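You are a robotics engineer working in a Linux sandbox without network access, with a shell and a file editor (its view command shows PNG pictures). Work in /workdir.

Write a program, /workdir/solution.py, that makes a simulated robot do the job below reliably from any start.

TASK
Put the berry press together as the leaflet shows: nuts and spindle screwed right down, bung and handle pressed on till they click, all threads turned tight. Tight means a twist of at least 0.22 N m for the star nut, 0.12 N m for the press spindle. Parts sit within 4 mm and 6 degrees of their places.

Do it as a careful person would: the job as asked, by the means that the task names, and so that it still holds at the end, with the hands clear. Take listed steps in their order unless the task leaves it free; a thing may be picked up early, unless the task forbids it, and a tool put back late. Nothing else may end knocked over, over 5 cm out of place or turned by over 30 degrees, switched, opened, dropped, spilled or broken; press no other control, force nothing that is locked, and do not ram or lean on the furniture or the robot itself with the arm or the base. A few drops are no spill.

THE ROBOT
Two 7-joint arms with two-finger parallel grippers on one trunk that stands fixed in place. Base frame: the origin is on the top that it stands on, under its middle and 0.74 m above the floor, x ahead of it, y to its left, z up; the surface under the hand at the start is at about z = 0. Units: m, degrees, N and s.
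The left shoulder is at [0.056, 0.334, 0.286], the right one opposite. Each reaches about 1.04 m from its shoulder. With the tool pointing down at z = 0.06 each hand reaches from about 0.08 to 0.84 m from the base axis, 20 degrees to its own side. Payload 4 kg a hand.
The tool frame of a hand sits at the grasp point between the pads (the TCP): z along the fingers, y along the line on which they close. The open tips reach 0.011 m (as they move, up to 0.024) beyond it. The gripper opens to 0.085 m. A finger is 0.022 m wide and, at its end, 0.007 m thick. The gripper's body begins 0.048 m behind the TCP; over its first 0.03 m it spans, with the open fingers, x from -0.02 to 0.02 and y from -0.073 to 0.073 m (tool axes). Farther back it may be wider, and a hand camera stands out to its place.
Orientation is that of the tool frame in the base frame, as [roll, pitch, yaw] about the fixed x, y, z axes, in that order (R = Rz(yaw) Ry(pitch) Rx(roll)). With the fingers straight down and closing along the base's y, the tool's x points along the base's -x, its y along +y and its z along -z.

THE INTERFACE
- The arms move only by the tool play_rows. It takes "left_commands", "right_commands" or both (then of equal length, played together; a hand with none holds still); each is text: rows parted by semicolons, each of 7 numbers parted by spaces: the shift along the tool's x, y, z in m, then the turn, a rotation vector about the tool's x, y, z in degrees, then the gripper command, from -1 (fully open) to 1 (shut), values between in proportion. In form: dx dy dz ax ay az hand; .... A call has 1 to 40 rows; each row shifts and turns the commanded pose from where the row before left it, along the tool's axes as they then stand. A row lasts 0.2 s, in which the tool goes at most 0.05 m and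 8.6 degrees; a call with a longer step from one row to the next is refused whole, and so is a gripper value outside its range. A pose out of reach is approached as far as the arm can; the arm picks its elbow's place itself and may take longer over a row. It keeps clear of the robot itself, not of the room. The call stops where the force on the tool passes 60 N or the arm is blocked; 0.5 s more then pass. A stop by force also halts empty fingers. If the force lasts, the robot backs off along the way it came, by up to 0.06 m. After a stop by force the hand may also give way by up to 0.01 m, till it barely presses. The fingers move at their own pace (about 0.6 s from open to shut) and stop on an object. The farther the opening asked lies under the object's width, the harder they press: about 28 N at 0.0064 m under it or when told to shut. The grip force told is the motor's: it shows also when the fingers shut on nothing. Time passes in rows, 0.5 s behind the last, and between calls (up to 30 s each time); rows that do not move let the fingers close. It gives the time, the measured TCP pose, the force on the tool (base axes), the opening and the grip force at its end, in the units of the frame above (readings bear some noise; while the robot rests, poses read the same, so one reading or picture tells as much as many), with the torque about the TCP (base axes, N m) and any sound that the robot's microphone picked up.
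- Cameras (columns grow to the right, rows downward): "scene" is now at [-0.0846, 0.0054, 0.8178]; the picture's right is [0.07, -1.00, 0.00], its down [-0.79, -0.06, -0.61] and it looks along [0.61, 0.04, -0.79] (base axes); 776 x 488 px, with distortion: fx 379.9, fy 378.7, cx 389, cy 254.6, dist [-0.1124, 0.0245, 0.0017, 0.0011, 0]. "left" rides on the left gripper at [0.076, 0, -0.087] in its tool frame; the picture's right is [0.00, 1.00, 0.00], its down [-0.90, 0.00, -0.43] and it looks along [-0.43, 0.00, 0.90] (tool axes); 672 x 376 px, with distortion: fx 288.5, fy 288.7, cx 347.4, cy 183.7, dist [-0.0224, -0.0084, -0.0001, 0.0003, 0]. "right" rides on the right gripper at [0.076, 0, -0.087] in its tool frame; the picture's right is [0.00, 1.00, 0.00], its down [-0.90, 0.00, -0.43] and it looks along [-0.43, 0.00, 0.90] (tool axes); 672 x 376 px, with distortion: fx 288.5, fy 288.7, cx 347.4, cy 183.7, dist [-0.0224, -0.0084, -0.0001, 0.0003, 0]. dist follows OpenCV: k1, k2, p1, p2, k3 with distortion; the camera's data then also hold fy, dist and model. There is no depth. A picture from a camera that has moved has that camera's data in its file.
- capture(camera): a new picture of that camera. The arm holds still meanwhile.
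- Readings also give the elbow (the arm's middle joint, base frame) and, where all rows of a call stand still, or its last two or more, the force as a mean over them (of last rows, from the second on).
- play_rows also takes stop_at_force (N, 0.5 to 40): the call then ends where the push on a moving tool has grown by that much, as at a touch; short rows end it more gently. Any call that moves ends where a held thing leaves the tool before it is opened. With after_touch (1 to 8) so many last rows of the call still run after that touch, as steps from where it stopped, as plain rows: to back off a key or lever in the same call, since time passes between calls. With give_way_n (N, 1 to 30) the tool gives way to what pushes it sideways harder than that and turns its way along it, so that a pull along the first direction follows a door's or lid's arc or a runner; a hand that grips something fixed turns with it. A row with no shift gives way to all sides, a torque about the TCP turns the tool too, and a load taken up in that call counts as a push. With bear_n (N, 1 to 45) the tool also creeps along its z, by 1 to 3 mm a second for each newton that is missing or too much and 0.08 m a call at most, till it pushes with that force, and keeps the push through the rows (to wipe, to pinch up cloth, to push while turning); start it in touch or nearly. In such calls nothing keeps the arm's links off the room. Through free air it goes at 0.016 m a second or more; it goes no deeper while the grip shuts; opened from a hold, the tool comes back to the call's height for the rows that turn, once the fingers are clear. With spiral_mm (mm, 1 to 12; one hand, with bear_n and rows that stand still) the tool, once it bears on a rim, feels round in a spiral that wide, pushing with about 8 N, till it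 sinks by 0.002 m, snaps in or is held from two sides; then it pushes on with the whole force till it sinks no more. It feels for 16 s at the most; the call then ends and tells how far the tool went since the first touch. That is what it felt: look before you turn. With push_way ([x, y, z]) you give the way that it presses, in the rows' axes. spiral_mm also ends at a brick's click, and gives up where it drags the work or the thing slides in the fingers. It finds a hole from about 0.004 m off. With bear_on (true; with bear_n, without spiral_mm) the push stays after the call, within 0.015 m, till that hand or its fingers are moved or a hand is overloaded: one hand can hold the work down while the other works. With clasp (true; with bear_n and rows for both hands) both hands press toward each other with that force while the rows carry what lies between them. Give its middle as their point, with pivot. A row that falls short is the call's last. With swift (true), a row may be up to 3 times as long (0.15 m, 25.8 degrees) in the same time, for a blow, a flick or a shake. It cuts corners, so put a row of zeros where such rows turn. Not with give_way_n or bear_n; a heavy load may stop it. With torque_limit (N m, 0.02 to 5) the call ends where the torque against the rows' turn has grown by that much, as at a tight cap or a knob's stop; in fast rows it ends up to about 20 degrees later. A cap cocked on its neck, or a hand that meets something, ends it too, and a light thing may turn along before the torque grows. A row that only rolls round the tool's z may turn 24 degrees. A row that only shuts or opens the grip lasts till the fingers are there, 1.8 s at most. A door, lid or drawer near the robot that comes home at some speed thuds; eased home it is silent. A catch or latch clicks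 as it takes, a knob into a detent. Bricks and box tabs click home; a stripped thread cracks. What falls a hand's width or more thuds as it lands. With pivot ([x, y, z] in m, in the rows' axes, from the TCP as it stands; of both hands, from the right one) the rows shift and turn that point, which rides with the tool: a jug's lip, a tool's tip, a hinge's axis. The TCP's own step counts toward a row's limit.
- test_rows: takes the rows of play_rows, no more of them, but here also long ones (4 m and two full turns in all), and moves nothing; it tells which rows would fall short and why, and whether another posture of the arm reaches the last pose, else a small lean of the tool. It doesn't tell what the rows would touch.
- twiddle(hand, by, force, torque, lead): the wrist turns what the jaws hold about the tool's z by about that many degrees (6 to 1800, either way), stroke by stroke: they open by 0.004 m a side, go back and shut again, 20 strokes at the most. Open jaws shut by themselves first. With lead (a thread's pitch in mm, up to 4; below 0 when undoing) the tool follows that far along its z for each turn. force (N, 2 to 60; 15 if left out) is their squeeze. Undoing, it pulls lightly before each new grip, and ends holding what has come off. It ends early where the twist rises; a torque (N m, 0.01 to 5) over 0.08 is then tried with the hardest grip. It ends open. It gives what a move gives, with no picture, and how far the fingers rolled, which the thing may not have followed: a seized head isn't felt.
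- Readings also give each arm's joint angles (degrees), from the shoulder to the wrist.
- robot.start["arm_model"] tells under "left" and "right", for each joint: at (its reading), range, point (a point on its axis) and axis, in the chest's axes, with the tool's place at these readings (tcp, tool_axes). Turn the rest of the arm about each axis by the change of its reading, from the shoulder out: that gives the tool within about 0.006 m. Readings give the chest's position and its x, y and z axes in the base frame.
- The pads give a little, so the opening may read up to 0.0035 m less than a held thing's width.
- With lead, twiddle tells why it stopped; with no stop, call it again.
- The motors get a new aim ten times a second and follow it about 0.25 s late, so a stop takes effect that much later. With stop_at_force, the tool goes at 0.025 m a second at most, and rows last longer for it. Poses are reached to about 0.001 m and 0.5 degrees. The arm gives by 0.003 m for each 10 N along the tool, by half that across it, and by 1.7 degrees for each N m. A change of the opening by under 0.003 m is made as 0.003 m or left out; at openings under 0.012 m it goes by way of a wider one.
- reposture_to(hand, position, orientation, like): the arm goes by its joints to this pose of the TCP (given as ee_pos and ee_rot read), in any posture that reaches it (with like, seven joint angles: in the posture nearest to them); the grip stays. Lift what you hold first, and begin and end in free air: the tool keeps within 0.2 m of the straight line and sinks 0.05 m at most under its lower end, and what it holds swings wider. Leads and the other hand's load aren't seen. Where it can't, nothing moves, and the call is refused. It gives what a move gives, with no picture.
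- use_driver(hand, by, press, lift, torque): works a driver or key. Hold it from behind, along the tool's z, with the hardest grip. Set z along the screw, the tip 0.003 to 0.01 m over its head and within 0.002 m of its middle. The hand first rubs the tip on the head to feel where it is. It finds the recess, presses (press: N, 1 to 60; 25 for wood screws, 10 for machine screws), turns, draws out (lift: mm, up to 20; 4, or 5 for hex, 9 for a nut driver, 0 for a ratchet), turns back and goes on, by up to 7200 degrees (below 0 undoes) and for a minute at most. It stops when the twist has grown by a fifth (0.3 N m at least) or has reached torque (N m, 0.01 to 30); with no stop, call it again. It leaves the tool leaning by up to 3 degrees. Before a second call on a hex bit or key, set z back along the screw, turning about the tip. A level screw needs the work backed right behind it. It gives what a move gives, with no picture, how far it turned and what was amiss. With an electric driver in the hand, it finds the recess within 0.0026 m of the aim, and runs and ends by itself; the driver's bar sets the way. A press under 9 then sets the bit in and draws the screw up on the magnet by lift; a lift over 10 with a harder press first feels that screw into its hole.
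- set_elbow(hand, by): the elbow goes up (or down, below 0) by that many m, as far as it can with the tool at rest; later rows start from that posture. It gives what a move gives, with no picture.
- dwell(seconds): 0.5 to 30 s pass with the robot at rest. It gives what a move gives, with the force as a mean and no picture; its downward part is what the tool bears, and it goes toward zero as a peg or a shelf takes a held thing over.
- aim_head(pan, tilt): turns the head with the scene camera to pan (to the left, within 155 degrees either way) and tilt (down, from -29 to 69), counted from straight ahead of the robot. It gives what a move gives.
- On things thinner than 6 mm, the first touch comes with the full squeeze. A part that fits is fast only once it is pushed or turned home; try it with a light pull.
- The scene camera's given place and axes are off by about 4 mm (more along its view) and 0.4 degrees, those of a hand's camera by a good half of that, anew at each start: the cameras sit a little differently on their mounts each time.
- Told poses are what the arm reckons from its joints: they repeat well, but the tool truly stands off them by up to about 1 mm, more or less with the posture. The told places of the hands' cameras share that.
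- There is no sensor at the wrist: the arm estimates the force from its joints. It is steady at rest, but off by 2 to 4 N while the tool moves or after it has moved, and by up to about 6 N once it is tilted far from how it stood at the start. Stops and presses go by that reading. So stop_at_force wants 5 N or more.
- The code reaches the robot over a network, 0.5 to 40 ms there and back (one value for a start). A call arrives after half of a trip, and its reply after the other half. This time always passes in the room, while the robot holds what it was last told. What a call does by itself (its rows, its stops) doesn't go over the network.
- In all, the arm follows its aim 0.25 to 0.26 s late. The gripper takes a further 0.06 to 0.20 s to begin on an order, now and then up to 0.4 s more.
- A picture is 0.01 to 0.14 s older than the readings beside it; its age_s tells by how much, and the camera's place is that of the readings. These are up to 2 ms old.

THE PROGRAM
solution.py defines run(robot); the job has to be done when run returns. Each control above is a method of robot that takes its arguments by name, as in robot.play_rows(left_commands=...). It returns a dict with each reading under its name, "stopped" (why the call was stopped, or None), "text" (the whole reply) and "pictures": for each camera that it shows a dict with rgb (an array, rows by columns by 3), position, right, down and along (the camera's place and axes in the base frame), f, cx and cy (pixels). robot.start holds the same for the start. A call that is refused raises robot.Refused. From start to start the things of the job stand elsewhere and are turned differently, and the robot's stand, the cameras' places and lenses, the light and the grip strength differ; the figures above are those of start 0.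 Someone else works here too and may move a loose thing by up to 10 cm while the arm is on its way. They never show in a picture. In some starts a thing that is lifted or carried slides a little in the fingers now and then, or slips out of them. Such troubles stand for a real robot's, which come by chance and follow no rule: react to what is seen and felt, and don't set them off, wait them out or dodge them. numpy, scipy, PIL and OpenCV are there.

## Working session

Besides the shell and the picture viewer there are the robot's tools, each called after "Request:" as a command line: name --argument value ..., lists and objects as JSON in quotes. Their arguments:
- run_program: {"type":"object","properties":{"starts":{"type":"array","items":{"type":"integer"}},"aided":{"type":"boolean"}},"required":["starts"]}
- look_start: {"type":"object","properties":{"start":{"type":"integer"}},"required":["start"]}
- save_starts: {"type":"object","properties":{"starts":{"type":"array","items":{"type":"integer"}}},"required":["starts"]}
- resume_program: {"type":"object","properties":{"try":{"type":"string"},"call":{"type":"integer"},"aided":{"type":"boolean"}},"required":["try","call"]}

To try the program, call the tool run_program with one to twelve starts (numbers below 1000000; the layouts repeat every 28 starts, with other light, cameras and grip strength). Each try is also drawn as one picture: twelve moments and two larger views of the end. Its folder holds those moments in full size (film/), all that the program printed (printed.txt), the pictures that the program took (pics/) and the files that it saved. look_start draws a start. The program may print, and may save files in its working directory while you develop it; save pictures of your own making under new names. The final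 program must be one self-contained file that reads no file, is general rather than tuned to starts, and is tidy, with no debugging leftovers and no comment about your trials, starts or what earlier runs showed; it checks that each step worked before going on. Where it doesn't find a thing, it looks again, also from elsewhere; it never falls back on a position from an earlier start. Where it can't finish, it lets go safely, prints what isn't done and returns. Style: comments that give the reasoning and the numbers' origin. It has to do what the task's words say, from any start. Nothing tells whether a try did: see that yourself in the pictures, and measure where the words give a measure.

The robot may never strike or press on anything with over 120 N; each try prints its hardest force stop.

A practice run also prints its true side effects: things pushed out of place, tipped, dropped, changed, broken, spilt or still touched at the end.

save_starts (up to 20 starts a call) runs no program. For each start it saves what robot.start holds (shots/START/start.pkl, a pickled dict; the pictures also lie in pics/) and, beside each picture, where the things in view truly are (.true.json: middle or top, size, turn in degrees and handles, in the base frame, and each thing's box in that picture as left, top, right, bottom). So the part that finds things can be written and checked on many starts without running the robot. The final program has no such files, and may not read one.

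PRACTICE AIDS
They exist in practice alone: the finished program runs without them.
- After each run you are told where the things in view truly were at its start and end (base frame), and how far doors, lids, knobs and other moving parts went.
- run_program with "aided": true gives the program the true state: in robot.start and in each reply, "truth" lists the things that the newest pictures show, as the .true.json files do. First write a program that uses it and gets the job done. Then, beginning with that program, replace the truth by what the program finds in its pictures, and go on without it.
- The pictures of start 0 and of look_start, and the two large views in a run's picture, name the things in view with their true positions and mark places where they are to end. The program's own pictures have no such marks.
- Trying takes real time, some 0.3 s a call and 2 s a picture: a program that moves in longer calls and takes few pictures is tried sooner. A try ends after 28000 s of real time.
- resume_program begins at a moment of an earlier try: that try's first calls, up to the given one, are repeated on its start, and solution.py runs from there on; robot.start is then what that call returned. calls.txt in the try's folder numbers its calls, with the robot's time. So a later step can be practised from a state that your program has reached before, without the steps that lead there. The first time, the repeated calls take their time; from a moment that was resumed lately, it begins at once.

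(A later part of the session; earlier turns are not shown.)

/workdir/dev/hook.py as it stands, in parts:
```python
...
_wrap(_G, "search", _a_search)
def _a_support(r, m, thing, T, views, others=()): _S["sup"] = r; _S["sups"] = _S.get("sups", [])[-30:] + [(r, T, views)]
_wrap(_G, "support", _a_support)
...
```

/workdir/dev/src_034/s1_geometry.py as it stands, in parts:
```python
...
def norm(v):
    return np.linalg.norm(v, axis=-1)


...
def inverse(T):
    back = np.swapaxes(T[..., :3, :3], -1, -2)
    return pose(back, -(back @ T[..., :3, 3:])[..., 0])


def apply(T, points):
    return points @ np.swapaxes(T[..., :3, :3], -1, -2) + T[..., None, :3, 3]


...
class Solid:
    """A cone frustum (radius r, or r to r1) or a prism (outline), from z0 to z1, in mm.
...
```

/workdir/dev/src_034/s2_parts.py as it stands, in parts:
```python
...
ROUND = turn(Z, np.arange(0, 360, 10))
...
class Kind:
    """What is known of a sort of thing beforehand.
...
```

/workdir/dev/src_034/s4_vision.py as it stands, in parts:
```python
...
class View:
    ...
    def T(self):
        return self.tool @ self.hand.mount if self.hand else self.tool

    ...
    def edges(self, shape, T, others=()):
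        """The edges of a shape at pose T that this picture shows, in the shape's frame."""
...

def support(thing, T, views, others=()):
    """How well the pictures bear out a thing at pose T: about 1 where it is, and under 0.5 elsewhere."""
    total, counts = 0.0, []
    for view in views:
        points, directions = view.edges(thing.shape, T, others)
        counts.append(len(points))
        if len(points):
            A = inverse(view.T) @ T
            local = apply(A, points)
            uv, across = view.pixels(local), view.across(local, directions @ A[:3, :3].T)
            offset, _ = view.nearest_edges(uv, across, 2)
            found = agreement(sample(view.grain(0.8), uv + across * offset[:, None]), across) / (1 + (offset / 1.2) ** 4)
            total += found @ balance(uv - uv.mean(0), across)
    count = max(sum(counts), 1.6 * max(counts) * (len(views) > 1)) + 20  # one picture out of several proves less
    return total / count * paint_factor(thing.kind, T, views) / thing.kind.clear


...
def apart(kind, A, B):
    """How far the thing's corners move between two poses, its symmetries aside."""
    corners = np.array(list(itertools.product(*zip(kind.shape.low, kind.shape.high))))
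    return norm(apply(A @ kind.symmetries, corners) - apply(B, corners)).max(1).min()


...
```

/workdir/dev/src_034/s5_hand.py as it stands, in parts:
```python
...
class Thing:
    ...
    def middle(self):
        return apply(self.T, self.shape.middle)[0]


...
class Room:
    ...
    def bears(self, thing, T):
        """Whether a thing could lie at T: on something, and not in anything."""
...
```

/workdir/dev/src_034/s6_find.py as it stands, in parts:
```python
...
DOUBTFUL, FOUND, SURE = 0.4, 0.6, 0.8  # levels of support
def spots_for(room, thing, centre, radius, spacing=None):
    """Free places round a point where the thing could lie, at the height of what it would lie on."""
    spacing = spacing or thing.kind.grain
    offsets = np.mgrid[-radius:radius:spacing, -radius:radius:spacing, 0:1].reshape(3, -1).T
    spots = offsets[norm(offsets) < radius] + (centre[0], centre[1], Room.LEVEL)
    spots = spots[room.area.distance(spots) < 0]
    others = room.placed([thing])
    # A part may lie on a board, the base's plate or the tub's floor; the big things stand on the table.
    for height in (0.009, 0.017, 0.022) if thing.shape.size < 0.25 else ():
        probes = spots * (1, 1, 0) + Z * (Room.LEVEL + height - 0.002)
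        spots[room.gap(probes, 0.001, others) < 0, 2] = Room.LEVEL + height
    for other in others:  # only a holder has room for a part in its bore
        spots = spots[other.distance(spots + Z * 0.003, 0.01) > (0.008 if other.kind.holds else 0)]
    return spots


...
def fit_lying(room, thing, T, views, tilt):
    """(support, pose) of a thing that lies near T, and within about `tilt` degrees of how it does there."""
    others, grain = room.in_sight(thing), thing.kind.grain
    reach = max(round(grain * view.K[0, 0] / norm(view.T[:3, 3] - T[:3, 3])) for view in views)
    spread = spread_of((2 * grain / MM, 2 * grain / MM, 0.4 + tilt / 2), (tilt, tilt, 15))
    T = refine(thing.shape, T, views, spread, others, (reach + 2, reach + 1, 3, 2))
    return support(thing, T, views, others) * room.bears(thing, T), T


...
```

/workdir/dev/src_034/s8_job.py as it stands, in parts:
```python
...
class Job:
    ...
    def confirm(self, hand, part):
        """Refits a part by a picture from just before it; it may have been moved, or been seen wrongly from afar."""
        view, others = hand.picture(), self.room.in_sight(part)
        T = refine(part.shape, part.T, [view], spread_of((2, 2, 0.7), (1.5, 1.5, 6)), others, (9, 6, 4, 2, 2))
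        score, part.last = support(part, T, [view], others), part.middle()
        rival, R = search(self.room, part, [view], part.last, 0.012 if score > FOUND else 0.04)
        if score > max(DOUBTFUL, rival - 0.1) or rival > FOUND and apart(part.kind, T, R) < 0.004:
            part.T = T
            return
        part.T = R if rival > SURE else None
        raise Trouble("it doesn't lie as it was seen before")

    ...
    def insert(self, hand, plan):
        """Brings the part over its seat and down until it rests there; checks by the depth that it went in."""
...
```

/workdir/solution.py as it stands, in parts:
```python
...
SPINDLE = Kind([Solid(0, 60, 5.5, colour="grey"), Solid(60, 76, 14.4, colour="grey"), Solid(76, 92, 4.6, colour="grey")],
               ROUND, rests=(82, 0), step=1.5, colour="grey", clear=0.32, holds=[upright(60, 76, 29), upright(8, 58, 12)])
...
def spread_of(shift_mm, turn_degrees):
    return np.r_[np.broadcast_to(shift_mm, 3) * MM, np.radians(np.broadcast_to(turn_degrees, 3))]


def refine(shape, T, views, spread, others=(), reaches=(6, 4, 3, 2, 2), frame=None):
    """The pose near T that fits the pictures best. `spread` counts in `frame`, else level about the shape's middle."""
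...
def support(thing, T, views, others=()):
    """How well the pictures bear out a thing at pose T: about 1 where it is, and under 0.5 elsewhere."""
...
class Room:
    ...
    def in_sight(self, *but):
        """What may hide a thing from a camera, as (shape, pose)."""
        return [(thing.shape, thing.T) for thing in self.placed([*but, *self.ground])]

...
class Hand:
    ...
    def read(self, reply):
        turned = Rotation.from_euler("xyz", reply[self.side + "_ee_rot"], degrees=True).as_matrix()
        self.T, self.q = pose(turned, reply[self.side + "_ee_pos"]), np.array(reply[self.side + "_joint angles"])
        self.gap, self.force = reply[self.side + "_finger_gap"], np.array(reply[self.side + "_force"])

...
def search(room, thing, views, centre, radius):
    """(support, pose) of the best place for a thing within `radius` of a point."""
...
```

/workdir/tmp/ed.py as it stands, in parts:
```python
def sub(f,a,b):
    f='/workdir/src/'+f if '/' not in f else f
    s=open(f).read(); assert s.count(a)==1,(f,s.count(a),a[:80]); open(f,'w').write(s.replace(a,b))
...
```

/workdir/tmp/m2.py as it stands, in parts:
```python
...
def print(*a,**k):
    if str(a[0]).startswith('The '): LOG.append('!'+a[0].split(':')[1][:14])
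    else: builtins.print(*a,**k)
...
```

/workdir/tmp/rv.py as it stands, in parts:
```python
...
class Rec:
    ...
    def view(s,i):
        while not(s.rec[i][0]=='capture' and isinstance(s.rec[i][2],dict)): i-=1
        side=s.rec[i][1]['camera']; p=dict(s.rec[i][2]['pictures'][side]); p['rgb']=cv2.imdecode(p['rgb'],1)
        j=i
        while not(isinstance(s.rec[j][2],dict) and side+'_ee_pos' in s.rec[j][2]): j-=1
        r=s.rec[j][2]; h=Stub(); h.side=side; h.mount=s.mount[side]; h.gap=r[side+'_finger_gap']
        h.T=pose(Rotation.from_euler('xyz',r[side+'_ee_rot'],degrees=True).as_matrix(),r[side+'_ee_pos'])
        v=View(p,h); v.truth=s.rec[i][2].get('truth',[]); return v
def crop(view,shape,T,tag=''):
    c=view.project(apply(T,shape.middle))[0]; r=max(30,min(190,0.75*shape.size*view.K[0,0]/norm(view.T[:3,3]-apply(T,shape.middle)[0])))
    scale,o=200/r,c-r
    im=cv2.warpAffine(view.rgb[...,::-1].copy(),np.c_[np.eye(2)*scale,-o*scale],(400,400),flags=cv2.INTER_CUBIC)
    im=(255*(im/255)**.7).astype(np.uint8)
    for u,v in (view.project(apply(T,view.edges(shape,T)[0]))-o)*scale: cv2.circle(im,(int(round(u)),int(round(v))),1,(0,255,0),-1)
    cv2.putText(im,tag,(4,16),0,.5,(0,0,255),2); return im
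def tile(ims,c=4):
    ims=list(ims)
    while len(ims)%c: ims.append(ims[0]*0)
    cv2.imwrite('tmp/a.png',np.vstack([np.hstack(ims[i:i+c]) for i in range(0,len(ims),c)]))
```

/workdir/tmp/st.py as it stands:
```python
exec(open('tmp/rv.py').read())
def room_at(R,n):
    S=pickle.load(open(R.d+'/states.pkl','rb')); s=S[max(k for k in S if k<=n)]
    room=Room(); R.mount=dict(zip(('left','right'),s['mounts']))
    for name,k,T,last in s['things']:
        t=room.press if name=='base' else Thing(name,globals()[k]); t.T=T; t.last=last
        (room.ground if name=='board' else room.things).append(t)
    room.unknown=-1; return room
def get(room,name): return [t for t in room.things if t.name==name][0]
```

```bash
cd /workdir; cp -r src dev/src_034; for s in 51 62; do sed -n '/ATTEMPT handle/,/DONE handle/p' runs/034_start$s/log.txt | grep -v bear_n | cut -c1-160 | head -26; echo; done
```

```text
[  1382 #483 c 124] ATTEMPT handle
[  1382 #483 c 133]   pick handle ('left', 16, array([46. ,  0. , -3.9]), array([-0.,  0.,  1.]), 'lean', 0)
[  1401 #489 c 133]   search handle r0.01 n1 -> 1.27 mid [541.9 526.6  10.9] tilt 180 err [-0.1 -0.4 -1.1]
[  1401 #489 c 133]   confirm handle 1.34 d [-0.8  0.3 -0.1] r [ 0.3 -0.7 -0.2] mid [541.9 526.6  10.5] tilt 179 err [-0.1 -0.4 -1.5]
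[  1406 #492 c 133]   closed left 16.8 of 16
[  1410 #495 c 134]   held handle 0.72  vs grip d [-0.  0.  0.] r [-14.   0.   0.] mid [541.  526.8  69.5] tilt 166 err [-1.  -0.2 -2.5]
[  1410 #495 c 134] TROUBLE in attempt : it has slid in the fingers
[  1410 #495 c 134] ATTEMPT handle
[  1411 #497 c 134]   held handle 1.04  vs grip d [-0.4 -0.1 -0.3] r [-2.  -0.9 -0. ] mid [540.9 526.3  70.7] tilt 178 err [-1.1 -0.7 -1.3]
[  1411 #497 c 134]   pass_over
[  1420 #501 c 135]   held handle 0.91  vs grip d [-0.4 -0.1 -0.3] r [-4.  -1.4 -0.1] mid [673.2  13.5 153. ] tilt 98 err [ 0.2 -1.5  1. ]
[  1420 #501 c 135] TROUBLE in pass_over : it has slid in the fingers
[  1420 #501 c 135] ATTEMPT handle
[  1421 #503 c 135]   held handle 0.91  vs grip d [-0.5 -0.1 -0.4] r [-12.   -1.5  -0.1] mid [672.9  13.6 153.2] tilt 101 err [-0.1 -1.4  1.2]
[  1421 #503 c 136]   pass_over
[  1424 #506 c 136]   held handle 0.89  vs grip d [-0.5 -0.1 -0.3] r [-8.  -1.4 -0. ] mid [673.   13.6 153.1] tilt 99 err [ 0.  -1.4  1.1]
[  1433 #513 c 137]   HELD2 handle 0.86 vs grip d [ 0.8  0.  -1.7] r [ 6.  -1.5  0.1] mid [673.1  15.2 151.8] tilt 93 err [ 0.1  0.2 -0.2]
[  1438 #516 c 137]   closed right 24.8 of 24
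[  1448 #522 c 137]   held handle 0.08  vs grip d [-0.  0.  0.] r [ 0.  0. 14.] mid [673.4  15.8 151.1] tilt 93 err [-0.6  1.8 -0.9]
[  1460 #529 c 138]   held handle 0.19  vs grip d [-0.8 -0.3 -0.6] r [ 0.   0.3 14. ] mid [470.8   2.4 267. ] tilt 0 err [-0.2  0.4 -1. ]
[  1460 #529 c 138]   press 0.77 d [-0.3 -0.2 -0. ] r [ 0.   0.  -0.2] at [470.6   1.8  -0.9]
[  1462 #532 c 139]   held handle 0.19  vs grip d [-0.9 -0.4 -0.7] r [-0.   0.6 14. ] mid [470.8   1.7 259.4] tilt 0 err [-0.2 -0.3 -0.6]
[  1462 #532 c 139]   press 0.75 d [ 0.3 -0.1 -0. ] r [ 0. -0. -0.] at [470.8   1.7  -0.9]
[  1468 #534 c 139]     play_rows {'stop_at_force': 7} ['stopped in row 16 (right hand): the force on the'] p [472.1   1.6 251.4] F [-0.6  0.   0.2] gap 23.9
[  1471 #537 c 139]   inserted off 0.5 -1.7 0.4 cost 75
[  1471 #537 c 139]   press_home

[  1418 #451 c 205] ATTEMPT handle
[  1418 #451 c 289]   pick handle ('left', 16, array([34.5,  3.4, -5.1]), array([ 0.7, -0.1,  0.7]), 'lean', 46)
[  1463 #460 c 290]   search handle r0.01 n1 -> 1.27 mid [857.9 309.5  11. ] tilt 180 err [ 0.9 -0.5 -1. ]
[  1463 #460 c 290]   confirm handle 1.30 d [-0.1 -0.1  0. ] r [0.5 0.3 0.1] mid [857.9 309.6  10.7] tilt 179 err [ 0.9 -0.4 -1.3]
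[  1469 #463 c 290]   closed left 16.6 of 16
[  1473 #466 c 290]   held handle 0.49  vs grip d [ 0. -0.  0.] r [-9.9  0.  -9.9] mid [859.5 309.9  69.7] tilt 166 err [ 2.5 -1.1 -1.3]
[  1473 #466 c 293]   pass_over
[  1486 #471 c 293]   held handle 0.97  vs grip d [-0.6  0.1 -0.5] r [-7.1  0.1 -7.2] mid [580.9  58.2 340.7] tilt 42 err [-1.1 -1.8  0.7]
[  1486 #471 c 293] TROUBLE in pass_over : it has slid in the fingers
[  1486 #471 c 293] ATTEMPT handle
[  1488 #473 c 293]   held handle 0.96  vs grip d [-0.8  0.1 -0.6] r [ -9.9  -0.  -10.1] mid [580.8  58.2 340.8] tilt 42 err [-1.2 -1.8  0.8]
[  1488 #473 c 293] TROUBLE in attempt : it has slid in the fingers
[  1488 #473 c 293] ATTEMPT handle
[  1489 #475 c 293]   held handle 1.01  vs grip d [-0.9  0.1 -0.7] r [-12.7  -0.6 -13. ] mid [580.7  58.6 340.6] tilt 42 err [-1.3 -1.4  0.6]
[  1489 #475 c 298]   pass_over
[  1496 #478 c 298]   held handle 0.93  vs grip d [-0.9  0.1 -0.7] r [-14.   -0.8 -14.4] mid [580.7  58.8 340.5] tilt 42 err [-1.3 -1.2  0.5]
[  1511 #485 c 299]   HELD2 handle 0.68 vs grip d [-0.5 -0.1 -1.4] r [-4.2 -1.1 -4.4] mid [581.2  59.6 339.9] tilt 40 err [-0.8 -0.4 -0.1]
[  1516 #488 c 299]   closed right 23.8 of 24
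[  1526 #494 c 299]   held handle 0.20  vs grip d [0. 0. 0.] r [ 0.  0. 14.] mid [581.3  61.  339.2] tilt 41 err [-0.7  1.   0.2]
[  1530 #498 c 299]   held handle 0.14  vs grip d [-0.4 -0.1 -0.3] r [ 0.1  0.7 13.3] mid [425.1   7.  266.7] tilt 0 err [-0.9 -0.  -0.3]
[  1530 #498 c 300]   press 0.83 d [-1.1 -0.3  0. ] r [-0.  0.  0.] at [424.1   6.8  -1. ]
[  1533 #501 c 300]   held handle 0.16  vs grip d [-0.2 -0.  -0.2] r [ 0.1  1.4 13.1] mid [424.4   7.2 259.5] tilt 0 err [-0.6  0.2 -0.5]
[  1533 #501 c 301]   press 0.87 d [-0.   0.1  0. ] r [-0.  0.  0.] at [424.1   7.   -0.9]
[  1538 #503 c 301]     play_rows {'stop_at_force': 7} ['stopped in row 14 (right hand): the force on the'] p [423.7   7.3 252.9] F [-0.5 -0.5  1.9] gap 23.8
[  1541 #506 c 301]   inserted off 0.5 -1.0 0.7 cost 56
[  1541 #506 c 301]   press_home
```

```bash
cd /workdir; for s in 46 51 62 88; do echo == $s; grep -E "search spindle" runs/034_start$s/log.txt | head -3 | cut -c1-130; sed -n '/ATTEMPT spindle/,/DONE spindle/p' runs/034_start$s/log.txt | grep -E "pick|TROUBLE|search|confirm|HELD2|SLID|closed" | cut -c1-165 | head -16; done
```

```text
== 46
[   208 # 89 c  76]   search spindle r0.30 n3 -> 1.10 mid [691.7 385.4  20.4] tilt 82 err [-0.3 -1.6 -0.6]
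[  1231 #433 c 152]   search spindle r0.04 n1 -> 0.51 mid [680.9 391.7  20.2] tilt 82 err [-2.1 -2.3 -0.8]
[  1247 #443 c 154]   search spindle r0.18 n3 -> 0.95 mid [681.1 392.7  20.2] tilt 82 err [-1.9 -1.3 -0.8]
[  1212 #429 c 140]   pick spindle None
[  1212 #429 c 152]   pick spindle ('left', 12, array([-20.5,   0. ,  13. ]), array([1., 0., 0.]), 'lean', 8)
[  1231 #433 c 152]   search spindle r0.04 n1 -> 0.51 mid [680.9 391.7  20.2] tilt 82 err [-2.1 -2.3 -0.8]
[  1231 #433 c 152] TROUBLE in confirm : it doesn't lie as it was seen before
[  1247 #443 c 154]   search spindle r0.18 n3 -> 0.95 mid [681.1 392.7  20.2] tilt 82 err [-1.9 -1.3 -0.8]
[  1247 #443 c 171]   pick spindle ('left', 12, array([-20.5,   0. ,  25. ]), array([1., 0., 0.]), 'lean', 31)
[  1276 #448 c 171]   search spindle r0.04 n1 -> 0.70 mid [682.7 390.2  20.2] tilt 82 err [-0.3 -3.8 -0.8]
[  1276 #448 c 171] TROUBLE in confirm : it doesn't lie as it was seen before
[  1299 #457 c 173]   search spindle r0.18 n3 -> 0.99 mid [682.2 391.8  20.3] tilt 82 err [-0.8 -2.2 -0.7]
[  1299 #457 c 188]   pick spindle ('left', 29, array([-20.9,   0. ,  65.6]), array([1. , 0. , 0.3]), 'lean', 38)
[  1323 #461 c 189]   search spindle r0.01 n1 -> 0.80 mid [682.5 389.8  20.2] tilt 82 err [-0.5 -4.2 -0.8]
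[  1323 #461 c 189]   confirm spindle 0.75 d [ 0.  -1.2 -0.1] r [ 0.3 -0.2  1.5] mid [682.1 390.7  20.1] tilt 82 err [-0.9 -3.3 -0.9]
[  1328 #464 c 189]   closed left 29.1 of 29
[  1349 #478 c 193]   HELD2 spindle 1.17 vs grip d [ 1.  -0.3 -2.9] r [-0.4  2.1  0.1] mid [308.1  37.8 273.2] tilt 41 err [0.1 0.8 1.2]
[  1349 #478 c 193] TROUBLE in pass_over : it has slid in the fingers
[  1369 #494 c 195]   HELD2 spindle 1.21 vs grip d [ 1.4 -0.2 -3.3] r [-0.4  2.5  0.1] mid [308.6  38.1 273.1] tilt 41 err [0.6 1.1 1.1]
== 51
[   115 # 61 c  61]   search spindle r0.30 n3 -> 1.25 mid [494.   69.6  28.2] tilt 82 err [  70.  -323.4    7.2]
[  1025 #361 c 111]   search spindle r0.18 n3 -> 0.23 mid [348.1  12.8  45. ] tilt 0 err [ -78.9 -390.2   24. ]
[  1040 #368 c 112]   search spindle r0.18 n2 -> 0.33 mid [322.1 -68.8  24.3] tilt 63 err [-104.9 -471.8    3.3]
[   988 #343 c 107]   pick spindle None
[   988 #343 c 109]   pick spindle None
[   988 #343 c 109] TROUBLE in attempt : no hand can get at it
[  1025 #361 c 111]   search spindle r0.18 n3 -> 0.23 mid [348.1  12.8  45. ] tilt 0 err [ -78.9 -390.2   24. ]
[  1040 #368 c 112]   search spindle r0.18 n2 -> 0.33 mid [322.1 -68.8  24.3] tilt 63 err [-104.9 -471.8    3.3]
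[  1054 #375 c 112]   search spindle r0.18 n2 -> 0.09 mid [323.9 186.2  11.2] tilt 82 err [-103.1 -216.8   -9.8]
[  1064 #382 c 113]   search spindle r0.18 n2 -> 0.37 mid [312.3 167.7  28.2] tilt 82 err [-114.7 -235.3    7.2]
[  1078 #389 c 114]   search spindle r0.18 n2 -> 0.17 mid [535.8 -24.2  62. ] tilt 0 err [ 108.8 -427.2   41. ]
[  1092 #397 c 115]   search spindle r0.18 n2 -> 0.74 mid [ 469.4 -134.2   20. ] tilt 75 err [  42.4 -537.2   -1. ]
[  1098 #400 c 116]   search spindle r0.02 n3 -> 0.00 
[  1111 #408 c 116]   search spindle r0.18 n2 -> 0.35 mid [314.5  75.4  28.2] tilt 82 err [-112.5 -327.6    7.2]
[  1127 #416 c 117]   search spindle r0.18 n2 -> 0.36 mid [783.9 -21.5  11.2] tilt 82 err [ 356.9 -424.5   -9.8]
[  1144 #423 c 118]   search spindle r0.18 n2 -> 0.19 mid [784.1 299.8  11.2] tilt 82 err [ 357.1 -103.2   -9.8]
[  1154 #429 c 119]   search spindle r0.18 n2 -> 1.24 mid [425.2 403.3  20.4] tilt 82 err [-1.8  0.3 -0.6]
[  1154 #429 c 121]   pick spindle ('left', 29, array([-10.3,   0. ,  68. ]), array([1., 0., 0.]), 'lean', 8)
[  1161 #433 c 121]   search spindle r0.01 n1 -> 0.66 mid [425.3 403.1  20.2] tilt 82 err [-1.7  0.1 -0.8]
== 62
[   148 # 72 c  65]   search spindle r0.30 n3 -> 1.01 mid [506.3 376.1  11.3] tilt 82 err [-0.7  2.1 -0.7]
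[  1079 #367 c 151]   search spindle r0.01 n1 -> 1.14 mid [506.6 376.3  11.2] tilt 82 err [-0.4  2.3 -0.8]
[  1127 #383 c 171]   search spindle r0.04 n1 -> 0.75 mid [631.3 155.9  20.2] tilt 82 err [ 3.3  1.9 -0.8]
[  1064 #363 c 151]   pick spindle ('left', 29, array([19.1,  0. , 73.1]), array([-1. ,  0. , -0.3]), 'lean', 21)
[  1079 #367 c 151]   search spindle r0.01 n1 -> 1.14 mid [506.6 376.3  11.2] tilt 82 err [-0.4  2.3 -0.8]
[  1079 #367 c 151]   confirm spindle 1.17 d [ 0.3  0.3 -0. ] r [-0.2  0.  -0.1] mid [506.7 376.4  11.4] tilt 82 err [-0.3  2.4 -0.6]
[  1084 #370 c 151]   closed left 29.2 of 29
[  1104 #379 c 171]   pick spindle ('left', 12, array([18.,  0., 29.]), array([-1.,  0., -0.]), 'lean', 8)
[  1127 #383 c 171]   search spindle r0.04 n1 -> 0.75 mid [631.3 155.9  20.2] tilt 82 err [ 3.3  1.9 -0.8]
[  1127 #383 c 171] TROUBLE in confirm : it doesn't lie as it was seen before
[  1144 #392 c 172]   search spindle r0.18 n3 -> 0.80 mid [630.4 155.3  19.9] tilt 82 err [ 2.4  1.3 -1.1]
[  1144 #392 c 197]   pick spindle ('left', 12, array([-18.,   0.,  29.]), array([1., 0., 0.]), 'lean', 8)
[  1174 #396 c 198]   search spindle r0.01 n1 -> 0.89 mid [629.2 155.3  20.2] tilt 82 err [ 1.2  1.3 -0.8]
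[  1174 #396 c 198]   confirm spindle 0.73 d [-0.8  0.  -0.1] r [-0.2  0.1  1.1] mid [629.7 155.3  19.7] tilt 82 err [ 1.7  1.3 -1.3]
[  1179 #399 c 198]   closed left 11.2 of 12
[  1208 #415 c 202]   HELD2 spindle 0.82 vs grip d [-0.8 -0.1 -1.6] r [ 0.  -0.5 -0. ] mid [696.8 213.7 198.8] tilt 64 err [-0.2 -1.3  0.8]
[  1214 #418 c 203]   closed right 28.4 of 29
== 88
[   116 # 62 c  67]   search spindle r0.30 n3 -> 0.75 mid [612.8 364.1  17.8] tilt 76 err [ 1.8  1.1 -0.2]
[   116 # 62 c  69]   search spindle r0.30 n3 -> 0.31 mid [460.9 -42.6  33.1] tilt 82 err [-150.1 -405.6   15.1]
[   156 # 67 c  70]   search spindle r0.02 n3 -> 0.75 mid [613.4 363.5  16.9] tilt 74 err [ 2.4  0.5 -1.1]
[   978 #343 c 120]   pick spindle ('left', 12, array([-18. ,   0. ,  44.1]), array([ 1. ,  0. , -0.3]), 'lean', 0)
[   991 #347 c 120]   search spindle r0.01 n1 -> 0.83 mid [613.5 363.9  16.1] tilt 75 err [ 2.5  0.9 -1.9]
[   991 #347 c 120]   confirm spindle 0.95 d [-0.  -0.2 -0.2] r [ 0.1 -0.2 -0.9] mid [613.1 363.5  17.3] tilt 74 err [ 2.1  0.5 -0.7]
[   997 #350 c 120]   closed left 11.3 of 12
[  1029 #367 c 125]   HELD2 spindle 0.91 vs grip d [ 3.1  0.  -2. ] r [ 0.1 -1.2 -0.3] mid [ 414.  -102.6  249.6] tilt 13 err [ 0.   1.4 -0.4]
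[  1029 #367 c 125] TROUBLE in pass_over : it has slid in the fingers
[  1053 #378 c 129]   pick spindle ('left', 12, array([-17.4,   0. ,  36.7]), array([ 1. ,  0. , -0.3]), 'lean', 7)
[  1059 #382 c 129]   search spindle r0.01 n1 -> 0.89 mid [ 336.7 -144.5   20.2] tilt 82 err [-1.3  0.5 -0.8]
[  1059 #382 c 129]   confirm spindle 0.82 d [ 0.3  1.3 -0. ] r [-0.2 -0.2  2.8] mid [ 338.  -143.3   20. ] tilt 82 err [-0.   1.7 -1. ]
[  1064 #385 c 129]   closed left 11.3 of 12
[  1083 #399 c 131]   HELD2 spindle 1.10 vs grip d [ 1.1  0.  -0.9] r [-0.  -0.4 -0. ] mid [ 371.3 -140.1  258.2] tilt 14 err [ 0.3 -0.1  0.2]
[  1088 #402 c 131]   closed right 28.4 of 29
```

```bash
cd /workdir; export OMP_NUM_THREADS=1 OPENBLAS_NUM_THREADS=1; rm -rf dev/src_034; mkdir dev/src_034; sed '/^# ---- dev hook/,$d' solution.py > dev/src_034/s1_all.py; cat > tmp/n4.py <<'E'
exec(open('tmp/st.py').read())
ims=[]
def show(R,n,i,T=None):
    room=room_at(R,n); sp=get(room,'spindle'); v=R.view(i); T=sp.T if T is None else T
    ims.append(crop(v,SPINDLE.shape,T,f'{i} {support(sp,T,[v],room.in_sight(sp)):.2f}')); return room,sp,v
R=Rec('034_start51'); room=room_at(R,100); sp=get(room,'spindle')
caps=[i for i in range(1,62) if R.rec[i][0]=='capture' and R.rec[i][1]['camera']!='scene']
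for i in caps:
    v=R.view(i); s=support(sp,sp.T,[v],room.in_sight(sp))
    if s>0.3: show(R,100,i)
ims=ims[:4]
while len(ims)<4: ims.append(ims[0]*0)
R=Rec('034_start46'); room=room_at(R,440); sp=get(room,'spindle')
views=[R.view(i) for i in range(434,444) if R.rec[i][0]=='capture']; s,T=search(room,sp,views,np.array([.68,.39,.02]),.03)
for i in (433,448,461): 
    v=R.view(i); T2=refine(sp.shape,T,[v],spread_of((2, 2, 0.7), (1.5, 1.5, 6)), room.in_sight(sp), (9, 6, 4, 2, 2)); show(R,440,i,T2)
show(R,440,443,T)
R=Rec('034_start62'); room=room_at(R,390); sp=get(room,'spindle')
views=[R.view(i) for i in range(384,393) if R.rec[i][0]=='capture']; s,T=search(room,sp,views,np.array([.63,.155,.02]),.03)
for i in (383,396): 
    v=R.view(i); T2=refine(sp.shape,T,[v],spread_of((2, 2, 0.7), (1.5, 1.5, 6)), room.in_sight(sp), (9, 6, 4, 2, 2)); show(R,390,i,T2); show(R,390,i,T)
tile(ims)
E
python tmp/n4.py
```

```text
(no output)
```

View /workdir/tmp/a.png

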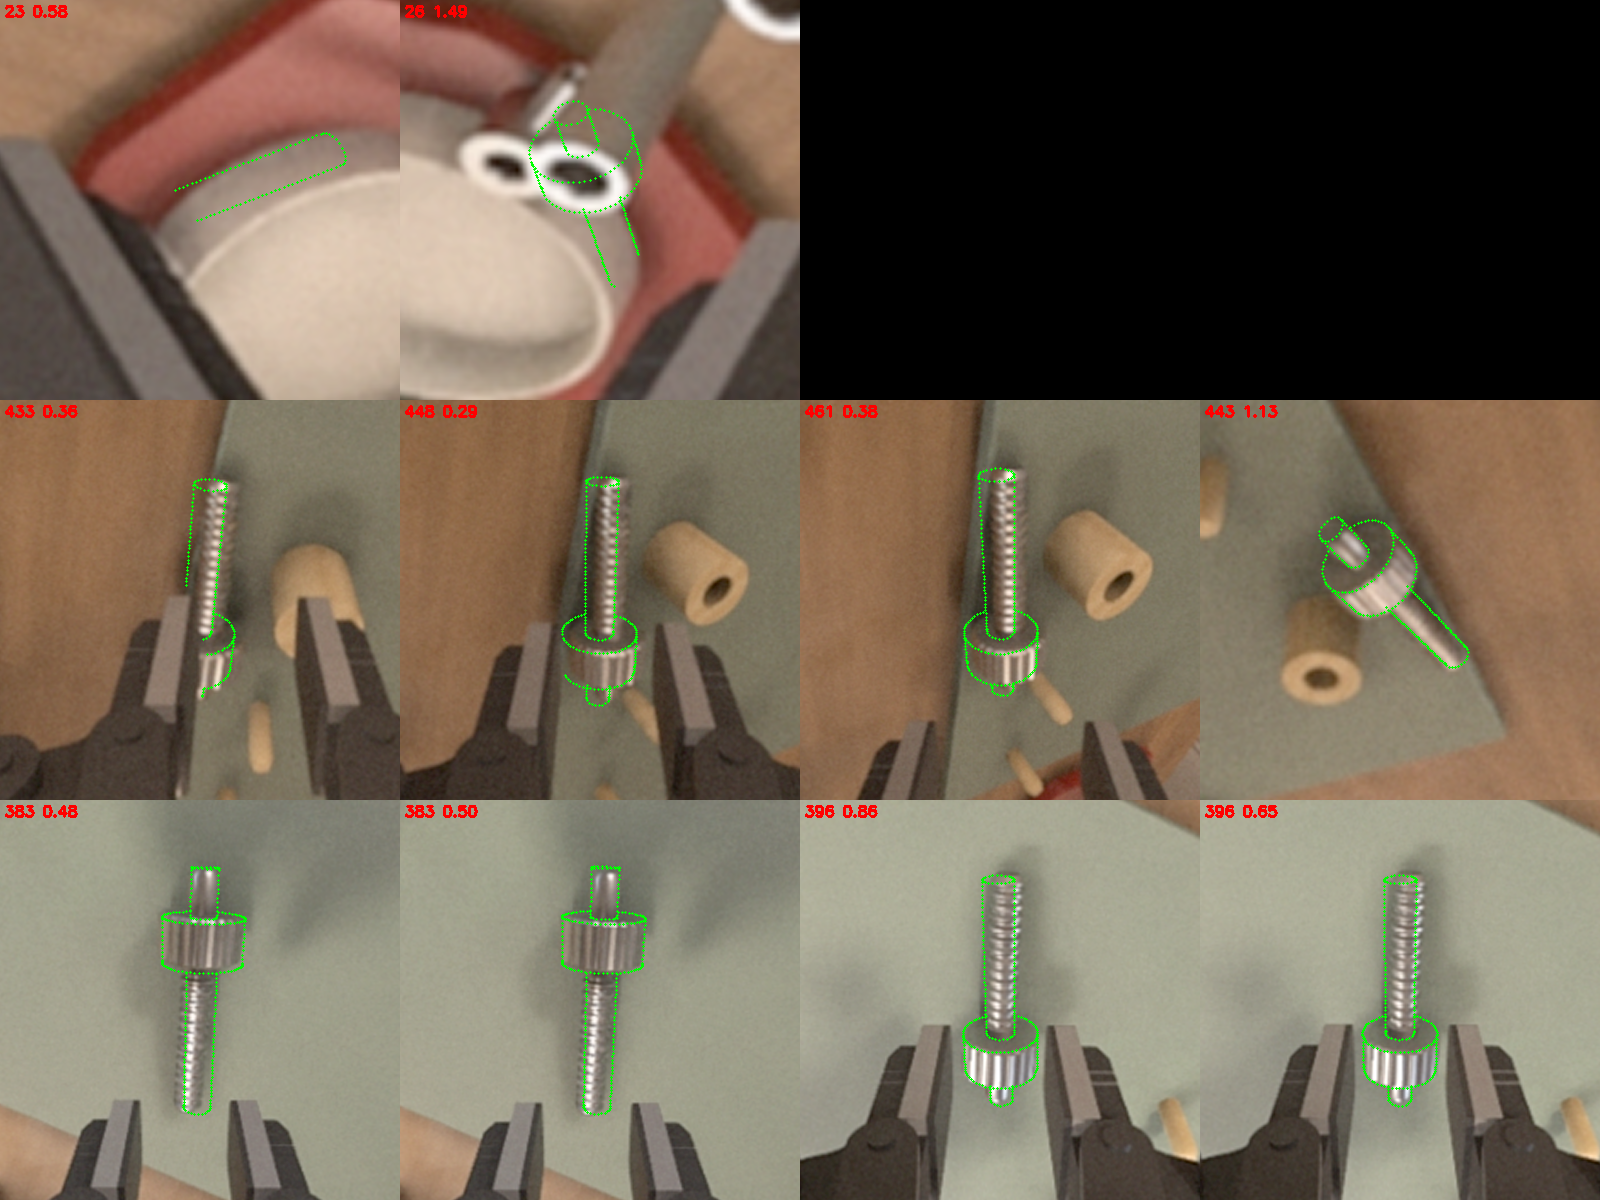

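```bash
cd /workdir; export OMP_NUM_THREADS=1 OPENBLAS_NUM_THREADS=1; cat > tmp/n5.py <<'E'
exec(open('tmp/st.py').read())
import os
def mk(r,z0=0): return Kind([Solid(z0, 60, r, colour="grey"), Solid(60, 76, 14.4, colour="grey"), Solid(76, 92, 4.6, colour="grey")],ROUND, rests=(82, 0), step=1.5, colour="grey", clear=0.32)
KS={r:mk(r) for r in (5.5,6,6.5,7,7.5)}; res={r:[] for r in KS}; near={r:[] for r in KS}; err={r:[] for r in KS}
for d in sorted(glob.glob('runs/03[34]_start*')+glob.glob('runs/029*')):
    R=Rec(d[5:]+'/' if 0 else d[5:]) if len(glob.glob(d+'*'))==1 else None
    if R is None: continue
    L=open(d+'/log.txt').read().splitlines(); k=[i for i,l in enumerate(L) if 'confirm spindle' in l]
    if not k: continue
    l=L[k[0]]; n=int(re.search(r'# *(\d+)',l)[1]); room=room_at(R,n); sp=get(room,'spindle')
    if sp.T is None: continue
    vs=[]
    for i in range(1,n+1):
        if R.rec[i][0]!='capture' or R.rec[i][1]['camera']=='scene': continue
        t=[t for t in R.rec[i][2].get('truth',[]) if 'spindle' in t['name']]
        if t and norm(t[0]['centre']-sp.middle())<0.005:
            v=R.view(i)
            if norm(v.T[:3,3]-sp.middle())<0.42: vs.append(v); c=np.array(t[0]['centre'])
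    if len(vs)<2: continue
    vs=vs[:3]+vs[-1:]
    for r,K in KS.items():
        t=Thing('s',K); others=room.in_sight(sp); T=refine(K.shape,sp.T,vs,spread_of((3,3,.5),(1,1,5)),others)
        res[r].append(support(t,T,vs[:-1],others)); T1=refine(K.shape,T,vs[-1:],spread_of((2, 2, 0.7), (1.5, 1.5, 6)),others,(9,6,4,2,2)); near[r].append(support(t,T1,vs[-1:],others))
        err[r].append(apart(K,T,T1)*1e3)
for r in KS: print(r,len(res[r]),'far',np.mean(res[r]).round(2),np.min(res[r]).round(2),'near',np.mean(near[r]).round(2),np.sort(near[r])[:5],'apart',np.mean(err[r]).round(2))
E
python tmp/n5.py
```

```text
5.5 12 far 0.8 0.08 near 0.9 [0.35 0.7  0.8  0.83 0.92] apart 1.5
6 12 far 0.76 0.12 near 0.85 [0.3  0.71 0.76 0.8  0.8 ] apart 1.37
6.5 12 far 0.72 0.16 near 0.77 [0.31 0.59 0.61 0.64 0.75] apart 1.42
7 12 far 0.7 0.21 near 0.75 [0.3  0.59 0.59 0.65 0.75] apart 1.53
7.5 12 far 0.68 0.22 near 0.69 [0.31 0.5  0.59 0.61 0.64] apart 1.51
```

```bash
cd /workdir; export OMP_NUM_THREADS=1 OPENBLAS_NUM_THREADS=1; python - <<'E'
import sys; sys.path.insert(0,'/workdir/tmp')
from ed import *
sub('s4_vision.py','''def support(thing, T, views, others=()):
    """How well the pictures bear out a thing at pose T: about 1 where it is, and under 0.5 elsewhere."""
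''','''def support(thing, T, views, others=(), least=0):
    """How well the pictures bear out a thing at pose T: about 1 where it is, and under 0.5 elsewhere.

    If fewer than `least` edge points are in sight, the missing ones count against it.
    """
''')
sub('s4_vision.py',"max(sum(counts), 1.6 * max(counts) * (len(views) > 1)) + 20","max(sum(counts), 1.6 * max(counts) * (len(views) > 1), least) + 20")
sub('s6_find.py','''    return support(thing, T, views, others) * room.bears(thing, T), T
''','''    whole = len(thing.shape.edges(apply(inverse(T), views[0].T[:3, 3])[0])[0])  # a glimpse may be of anything
    return support(thing, T, views, others, 0.8 * whole) * room.bears(thing, T), T
''')
sub('s6_find.py','''    # A part may lie on a board, the base's plate or the tub's floor; the big things stand on the table.
    for height in (0.009, 0.017, 0.022) if thing.shape.size < 0.25 else ():
''','''    # The big things stand on the table. A part may lie on a board, and later fall on the base's plate or the tub's floor.
    for height in () if thing.shape.size > 0.25 else (0.009,) if room.unknown > 0 else (0.009, 0.017, 0.022):
''')
sub('s8_job.py','''rival > FOUND and apart(part.kind, T, R) < 0.004:''','''rival > DOUBTFUL and apart(part.kind, T, R) < 0.005:''')
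sub('/workdir/dev/hook.py','def _a_support(r, m, thing, T, views, others=()):','def _a_support(r, m, thing, T, views, others=(), least=0):')
E
./mk.sh; cat src/s7_plans.py
```

```text
2044 solution.py


# ---------------------------------------------------------------------------------------------------
# Planning. Costs are loose penalties on one scale: about 1 for each 4 degrees that the arm has to turn.

HOVER = 0.07  # from this far back the hand's camera has the grasp point in the middle of its picture
SWEEP = np.array([HOVER, 0.045, 0.02, 0])
STROKE = np.arange(0, 121, 8)  # a screw's first turn, enough to catch its thread


def backed(T, by):
    """Tool poses drawn back along the fingers."""
    return T @ pose(p=np.multiply.outer(by, -Z))


def crowding(clearance):
    return 5 * np.maximum(0, 15 - clearance / MM)


def added_strain(hand, postures):
    strain = hand.arm.strain(postures)
    return strain.max() - strain[0]


class Grip:
    """A way to hold a part. T is the tool's pose in the part's frame. `contact` is a frame in the middle of the
    line that the pads touch, with its x along that line and its y along their closing."""

    def __init__(self, T, contact, width, cost):
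        self.T, self.contact, self.width, self.cost = T, contact, width, cost
        self.tips = np.array(list(itertools.product((-0.011, 0.011), np.linspace(-1, 1, 4) * (width / 2 + 0.012), [tip(width)])))

    def fits(self, kind):
        """Whether the hand clears the rest of the part, coming in open and once it has closed."""
        for gap, T, least in ((self.width + 0.003, self.T, 0.0012), (self.width + SPARE, backed(self.T, SWEEP[1:]), 0.0025)):
            points = apply(inverse(T), kind.shape.points)
            fingers, body = hand_at(gap)
            if fingers.distance(points, 0.005).min() < least or body.distance(points, 0.005).min() < 0.004:
                return False
        return True


@functools.lru_cache(None)
def grips_of(kind, stretch=25):
    """The grips on each of the kind's holds: from every 15 degrees, at each depth, on each `stretch` (mm) of it."""
    grips = []
    for a, b, way, width, shaky in kind.holds:
        line, along, width = np.linspace(a, b, round(math.dist(a, b)) + 1) * MM, unit(np.subtract(b, a)), width * MM
        # A place on the line is put on the pad, so far from its end and so far beside its middle.
        places, depths, sides = np.array([(place, *spot) for place in range(0, len(line), 2 + len(line) // 40)
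                                          for spot in ((3.5, 0), (6, 0), (9, 0), (13, 0), (3.5, 7), (3.5, -7))]).T
        for closing, pitch in itertools.product((way, -way) if any(a[:2]) else (way,), range(0, 360, 15)):
            R = turn(closing, pitch) @ np.c_[np.cross(along, closing), closing, -along]
            T = pose(R, line[places.astype(int)] - np.c_[sides * MM, 0 * sides, tip(width) - depths * MM] @ R.T)
            on_pad = (apply(inverse(T), line) - Z * tip(width)) / MM
            touched = (np.abs(on_pad[..., 0]) <= 11) & (np.abs(on_pad[..., 2] + 18.7) <= 18.7)
            length = touched.sum(1)
            middles, centred = touched @ line / length[:, None], (on_pad * touched[..., None]).sum(1) / length[:, None]
            # A good grip has a long contact, well inside the pad and near the part's middle.
            cost = (200 / length - 100 / centred[:, 2] - 0.6 * centred[:, 2] + 2 * np.abs(centred[:, 0])
                    + 0.3 * norm(middles - kind.shape.middle) / MM + shaky)
            kept = {}
            for i in np.argsort(cost):
                key = places[i] // stretch, depths[i], sides[i]
                if length[i] >= 6 and key not in kept and all(norm(T[i, :3, 3] - g.T[:3, 3]) > 1.5 * MM for g in kept.values()):
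                    grip = Grip(T[i], pose(np.c_[along, closing, np.cross(along, closing)], middles[i]), width, cost[i])
                    if grip.fits(kind):
                        kept[key] = grip
            grips += kept.values()
    return grips


def seating(hand, part, grip, hold, least=0.003):
    """The best way for a hand to fit a part that it holds so, with `least` to spare round the hand:
    (cost, the part's pose in the press, a posture over it), or None."""
    if not part.lean and norm(grip.contact[:2, 3]) > 0.005:  # a push or twist has to go through the part's axis
        return None
    press, seats, width = part.press, part.seat @ part.kind.symmetries, grip.width
    leans = angle((seats @ inverse(hold))[:, :3, 2], -Z)
    seats, leans = seats[leans < part.lean + 7], leans[leans < part.lean + 7]
    rises = np.outer(np.r_[np.linspace(max(part.above(), HOVER), 0.012, 4), 0], Z)
    found = []
    for cost, i, q in hand.ranked(shifted(press.T @ seats @ inverse(hold), rises[0]), 1.5 * leans):
        if len(found) > 7 or found and cost + 5 > min(f[0] for f in found):
            break
        path = shifted(press.T @ seats[i], rises)
        path = np.r_[path, path[-1] @ pose(turn(Z, -STROKE[5::5] * bool(part.lead)))] @ inverse(hold)
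        postures = hand.along(q, path)
        if postures is not None:
            room = np.minimum(*(hand.clearance(path[:5], postures[:5], gap, None, [part], alone=True)
                                for gap in (width, width + SPARE)))
            if room.min() > least:
                found.append((cost + 2 * crowding(room).mean() + added_strain(hand, postures), seats[i], q))
    return min(found, key=lambda f: f[0], default=None)


@functools.lru_cache(None)
def seating_cost(hand, part, grip):
    """The cost of seating with a grip, or None. It is remembered for as long as one attempt lasts."""
    plan = seating(hand, part, grip, inverse(grip.T))
    return plan and plan[0]


def leeway(first, first_width, second, second_width):
    """The least distance between two hands while one comes in open, and while the other then leaves open."""
    least = []
    for A, a, B, b in ((first, first_width, second, second_width), (second, second_width, first, first_width)):
        points = apply(inverse(A) @ backed(B, SWEEP[1:]), np.concatenate([s.points for s in hand_at(b + SPARE)]))
        least += [shape.distance(points, 0.015).min() for shape in hand_at(a)]
    return min(least)


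def takings(taker, part, held, width, least):
    """Up to 12 of the other hand's grips that suit the seat and leave room for a hand at `held`:
    (cost, the symmetry that the grip is turned by, grip)."""
    costs = {grip: seating_cost(taker, part, grip) for grip in grips_of(part.kind)}
    symmetries, found = part.kind.symmetries[::3 if len(part.kind.spins) > 6 else 1], []
    for cost, grip in sorted(((cost + grip.cost, grip) for grip, cost in costs.items() if cost), key=lambda f: f[0]):
        for symmetry in symmetries:
            if len(found) < 12 and angle(held[:3, 2], (symmetry @ grip.T)[:3, 2]) > 55:  # else the wrists collide
                room = leeway(held, width, symmetry @ grip.T, grip.width)
                found += [(cost + crowding(room), symmetry, grip)] if room > least else []
    return found


def handover(giver, part, grip, hold, least=0.003):
    """The best way to pass a part to the other hand: (cost, the giver's pose and posture, the symmetry, the taker's
    grip and its posture as it hovers), or None."""
    taker, width, random = giver.other, grip.width, np.random.default_rng(0)
    options = takings(taker, part, inverse(hold), width, least)
    if not options:
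        return None
    # They meet in front of the chest, and where a fallen part is the least likely to be lost.
    meetings = pose(Rotation.random(6000, random).as_matrix(), random.uniform((0.25, -0.3, 0.1), (0.7, 0.35, 0.34), (6000, 3)))
    meetings = meetings[meetings[:, 2, 2] < 0.2]
    meetings = meetings[giver.room.distance(meetings[:, :3, 3], 0.1, [part]) > 0.06]
    costs, chosen, postures = map(np.array, zip(*giver.ranked(meetings, 100 * giver.room.risk(meetings[:, :3, 3]))))
    meetings, pairs = meetings[chosen], []
    for cost, symmetry, grip in options:
        T = meetings @ hold @ symmetry @ grip.T
        usable = np.flatnonzero(T[:, 2, 2] < 0.2)
        for total, i, q in taker.ranked(backed(T[usable], HOVER), costs[usable] + cost)[:40]:
            pairs.append((total, meetings[usable[i]], postures[usable[i]], symmetry, grip, q))
    for pair in sorted(pairs, key=lambda p: p[0]):
        _, meeting, posture, symmetry, grip, q = pair
        leaving, coming = backed(meeting, SWEEP[::-1]), backed(meeting @ hold @ symmetry @ grip.T, SWEEP)
        left, came = giver.along(posture, leaving), taker.along(q, coming)
        if left is None or came is None:
            continue
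        giving, taking = giver.supposed(meeting, posture, width), taker.supposed(coming[-1], came[-1], grip.width)
        room = min(giver.clearance(leaving, left, width, apply(hold, part.shape.points), [part], alone=True).min(),
                   taker.clearance(coming, came, grip.width + SPARE, None, [part], alone=True).min(),
                   giving.distance(taker.arm.spine(came), 0.1).min() - Arm.RADIUS,
                   taking.distance(giver.arm.spine(left), 0.1).min() - Arm.RADIUS)
        # The taker has to get there from its home, and the giver back to its own.
        if room > 0.02 and all(hand.supposed(*hand.home(at[6]), OPEN, other).free(hand.home(at[6])[1], at)
                               for hand, at, other in ((taker, q, giving), (giver, left[-1], taking))):
            return pair
    return None


def resting(hand, part, grip, hold):
    """The best free place to set a part down, so that it can be taken anew from straight above:
    (cost, its pose there, the posture over it), or None."""
    room, kind, radius = hand.room, part.kind, part.shape.size / 2
    spots = spots_for(room, part, part.press.T[:3, 3], 0.5, 0.025)
    rims = spots[:, None] + radius * ring(12)
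    level = np.abs(room.gap(rims, 0.01, room.ground)).max(1) < 0.002  # not over a board's edge
    free = room.gap(spots + Z * 0.015, 1.0, room.placed([part, *room.ground])) - radius
    usable = level & (room.top.distance(rims).max(1) < 0) & (free > 0.01)
    if not usable.any():
        return None
    spots, free = spots[usable], free[usable]
    ease = np.min([h.arm.postures(pose(DOWN, spots + Z * 0.1))[1].min(1) for h in room.hands], 0)
    costs = 2 * ease + crowding(free / 3) + 100 * room.risk(spots + Z * 0.2) + 150 * norm(spots - hand.T[:3, 3])
    costs += 30 * (spots[:, 2] < 0.004)  # on the bare table, wood and mirroring steel hardly show
    # The first rests are the steadiest. As a last resort the hand points straight down and the part finds its own.
    rests = [kind.lying(turn(X, tilt)) @ kind.symmetries for tilt in kind.rests]
    rests = [rest[(rest @ inverse(hold))[:, 2, 2].argmin()] for rest in rests]
    loose = kind.lying(DOWN @ hold[:3, :3])
    rests.append(shifted(loose, Z * max(0, tip(grip.width) + 0.003 - (loose @ inverse(hold))[2, 3])))
    for rank, rest in enumerate(rests):
        poses = shifted(pose(turn(Z, range(0, 360, 20)))[:, None] @ rest, spots).reshape(-1, 4, 4)
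        for cost, i, q in hand.ranked(shifted(poses, Z * HOVER) @ inverse(hold), np.tile(costs, 18))[:60]:
            T = poses[i] @ inverse(hold)
            path = np.r_[shifted(T, np.outer(SWEEP, Z)), backed(T, SWEEP[::-1])]
            postures = hand.along(q, path)
            if postures is not None and approach(hand, part, path, postures, grip.width) < 70:
                return cost + 100 * rank, poses[i], q
    return None


def approach(hand, part, path, postures, width):
    """The cost of the other things' nearness to a hand on its way to a part; infinite if it would touch any."""
    # The ground's height is known better than anything else, and a light touch on it does no harm.
    low = hand.clearance(path, postures, width + SPARE, None, [part], alone=True).min()
    if low < 0.0008:
        return np.inf
    room = hand.clearance(path, postures, width + SPARE, None, [part, *hand.room.ground], alone=True).min()
    return crowding(room) + 30 * max(0, 2.5 - low / MM) if room > 0.003 else np.inf


def picking(hands, part, grips, sequels):
    """The best way to take a part up: (hand, symmetry, grip, posture as it hovers), or None.

    `sequels` lists what may follow (seating, handover, resting), each with a cost for the time and risk that it adds.
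    """
    symmetries = part.kind.symmetries
    T = (part.T @ symmetries)[:, None] @ np.stack([g.T for g in grips])
    leans, room = angle(T[..., :3, 2], -Z), hands[0].room
    usable = (leans < 92) & (room.gap(apply(T, np.stack([g.tips for g in grips])), 0.01, room.placed([part])).min(-1) > 0.0008)
    which, T, options = np.argwhere(usable), T[usable], []
    costs = leans[usable] ** 2 / 50 + np.array([g.cost for g in grips])[which[:, 1]]
    for hand in hands:
        # What has been tried before is less likely to work than something new.
        again = sum(40.0 * (np.einsum("nij,ij->n", T[:, :3, :3], R) > 2.8) for tried, R in part.tried if tried is hand)
        options += [(*option, hand) for option in hand.ranked(backed(T, HOVER), costs + again)]
    options.sort(key=lambda option: option[0])
    least, best = np.inf, None
    for penalty, sequel in sequels:
        onward = {}
        for cost, i, q, hand in options:
            grip = grips[which[i, 1]]
            if penalty + cost + 30 > least or sum(map(bool, onward.values())) > (8 if sequel is seating else 2):
                break
            if sequel is seating and (hand, grip) not in onward:
                onward[hand, grip] = seating(hand, part, grip, inverse(grip.T))
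            if onward.get((hand, grip), True) is None:
                continue
            path = np.r_[backed(T[i], SWEEP), shifted(T[i], np.outer((0.03, 0.06), Z))]
            postures = hand.along(q, path)
            cost += np.inf if postures is None else (
                approach(hand, part, path, postures, grip.width) + added_strain(hand, postures))
            if penalty + cost + 30 < least:
                if (hand, grip) not in onward:
                    onward[hand, grip] = sequel(hand, part, grip, inverse(grip.T))
                if onward[hand, grip] and penalty + cost + onward[hand, grip][0] < least:
                    least, best = penalty + cost + onward[hand, grip][0], (hand, symmetries[which[i, 0]], grip, q)
    return best
```

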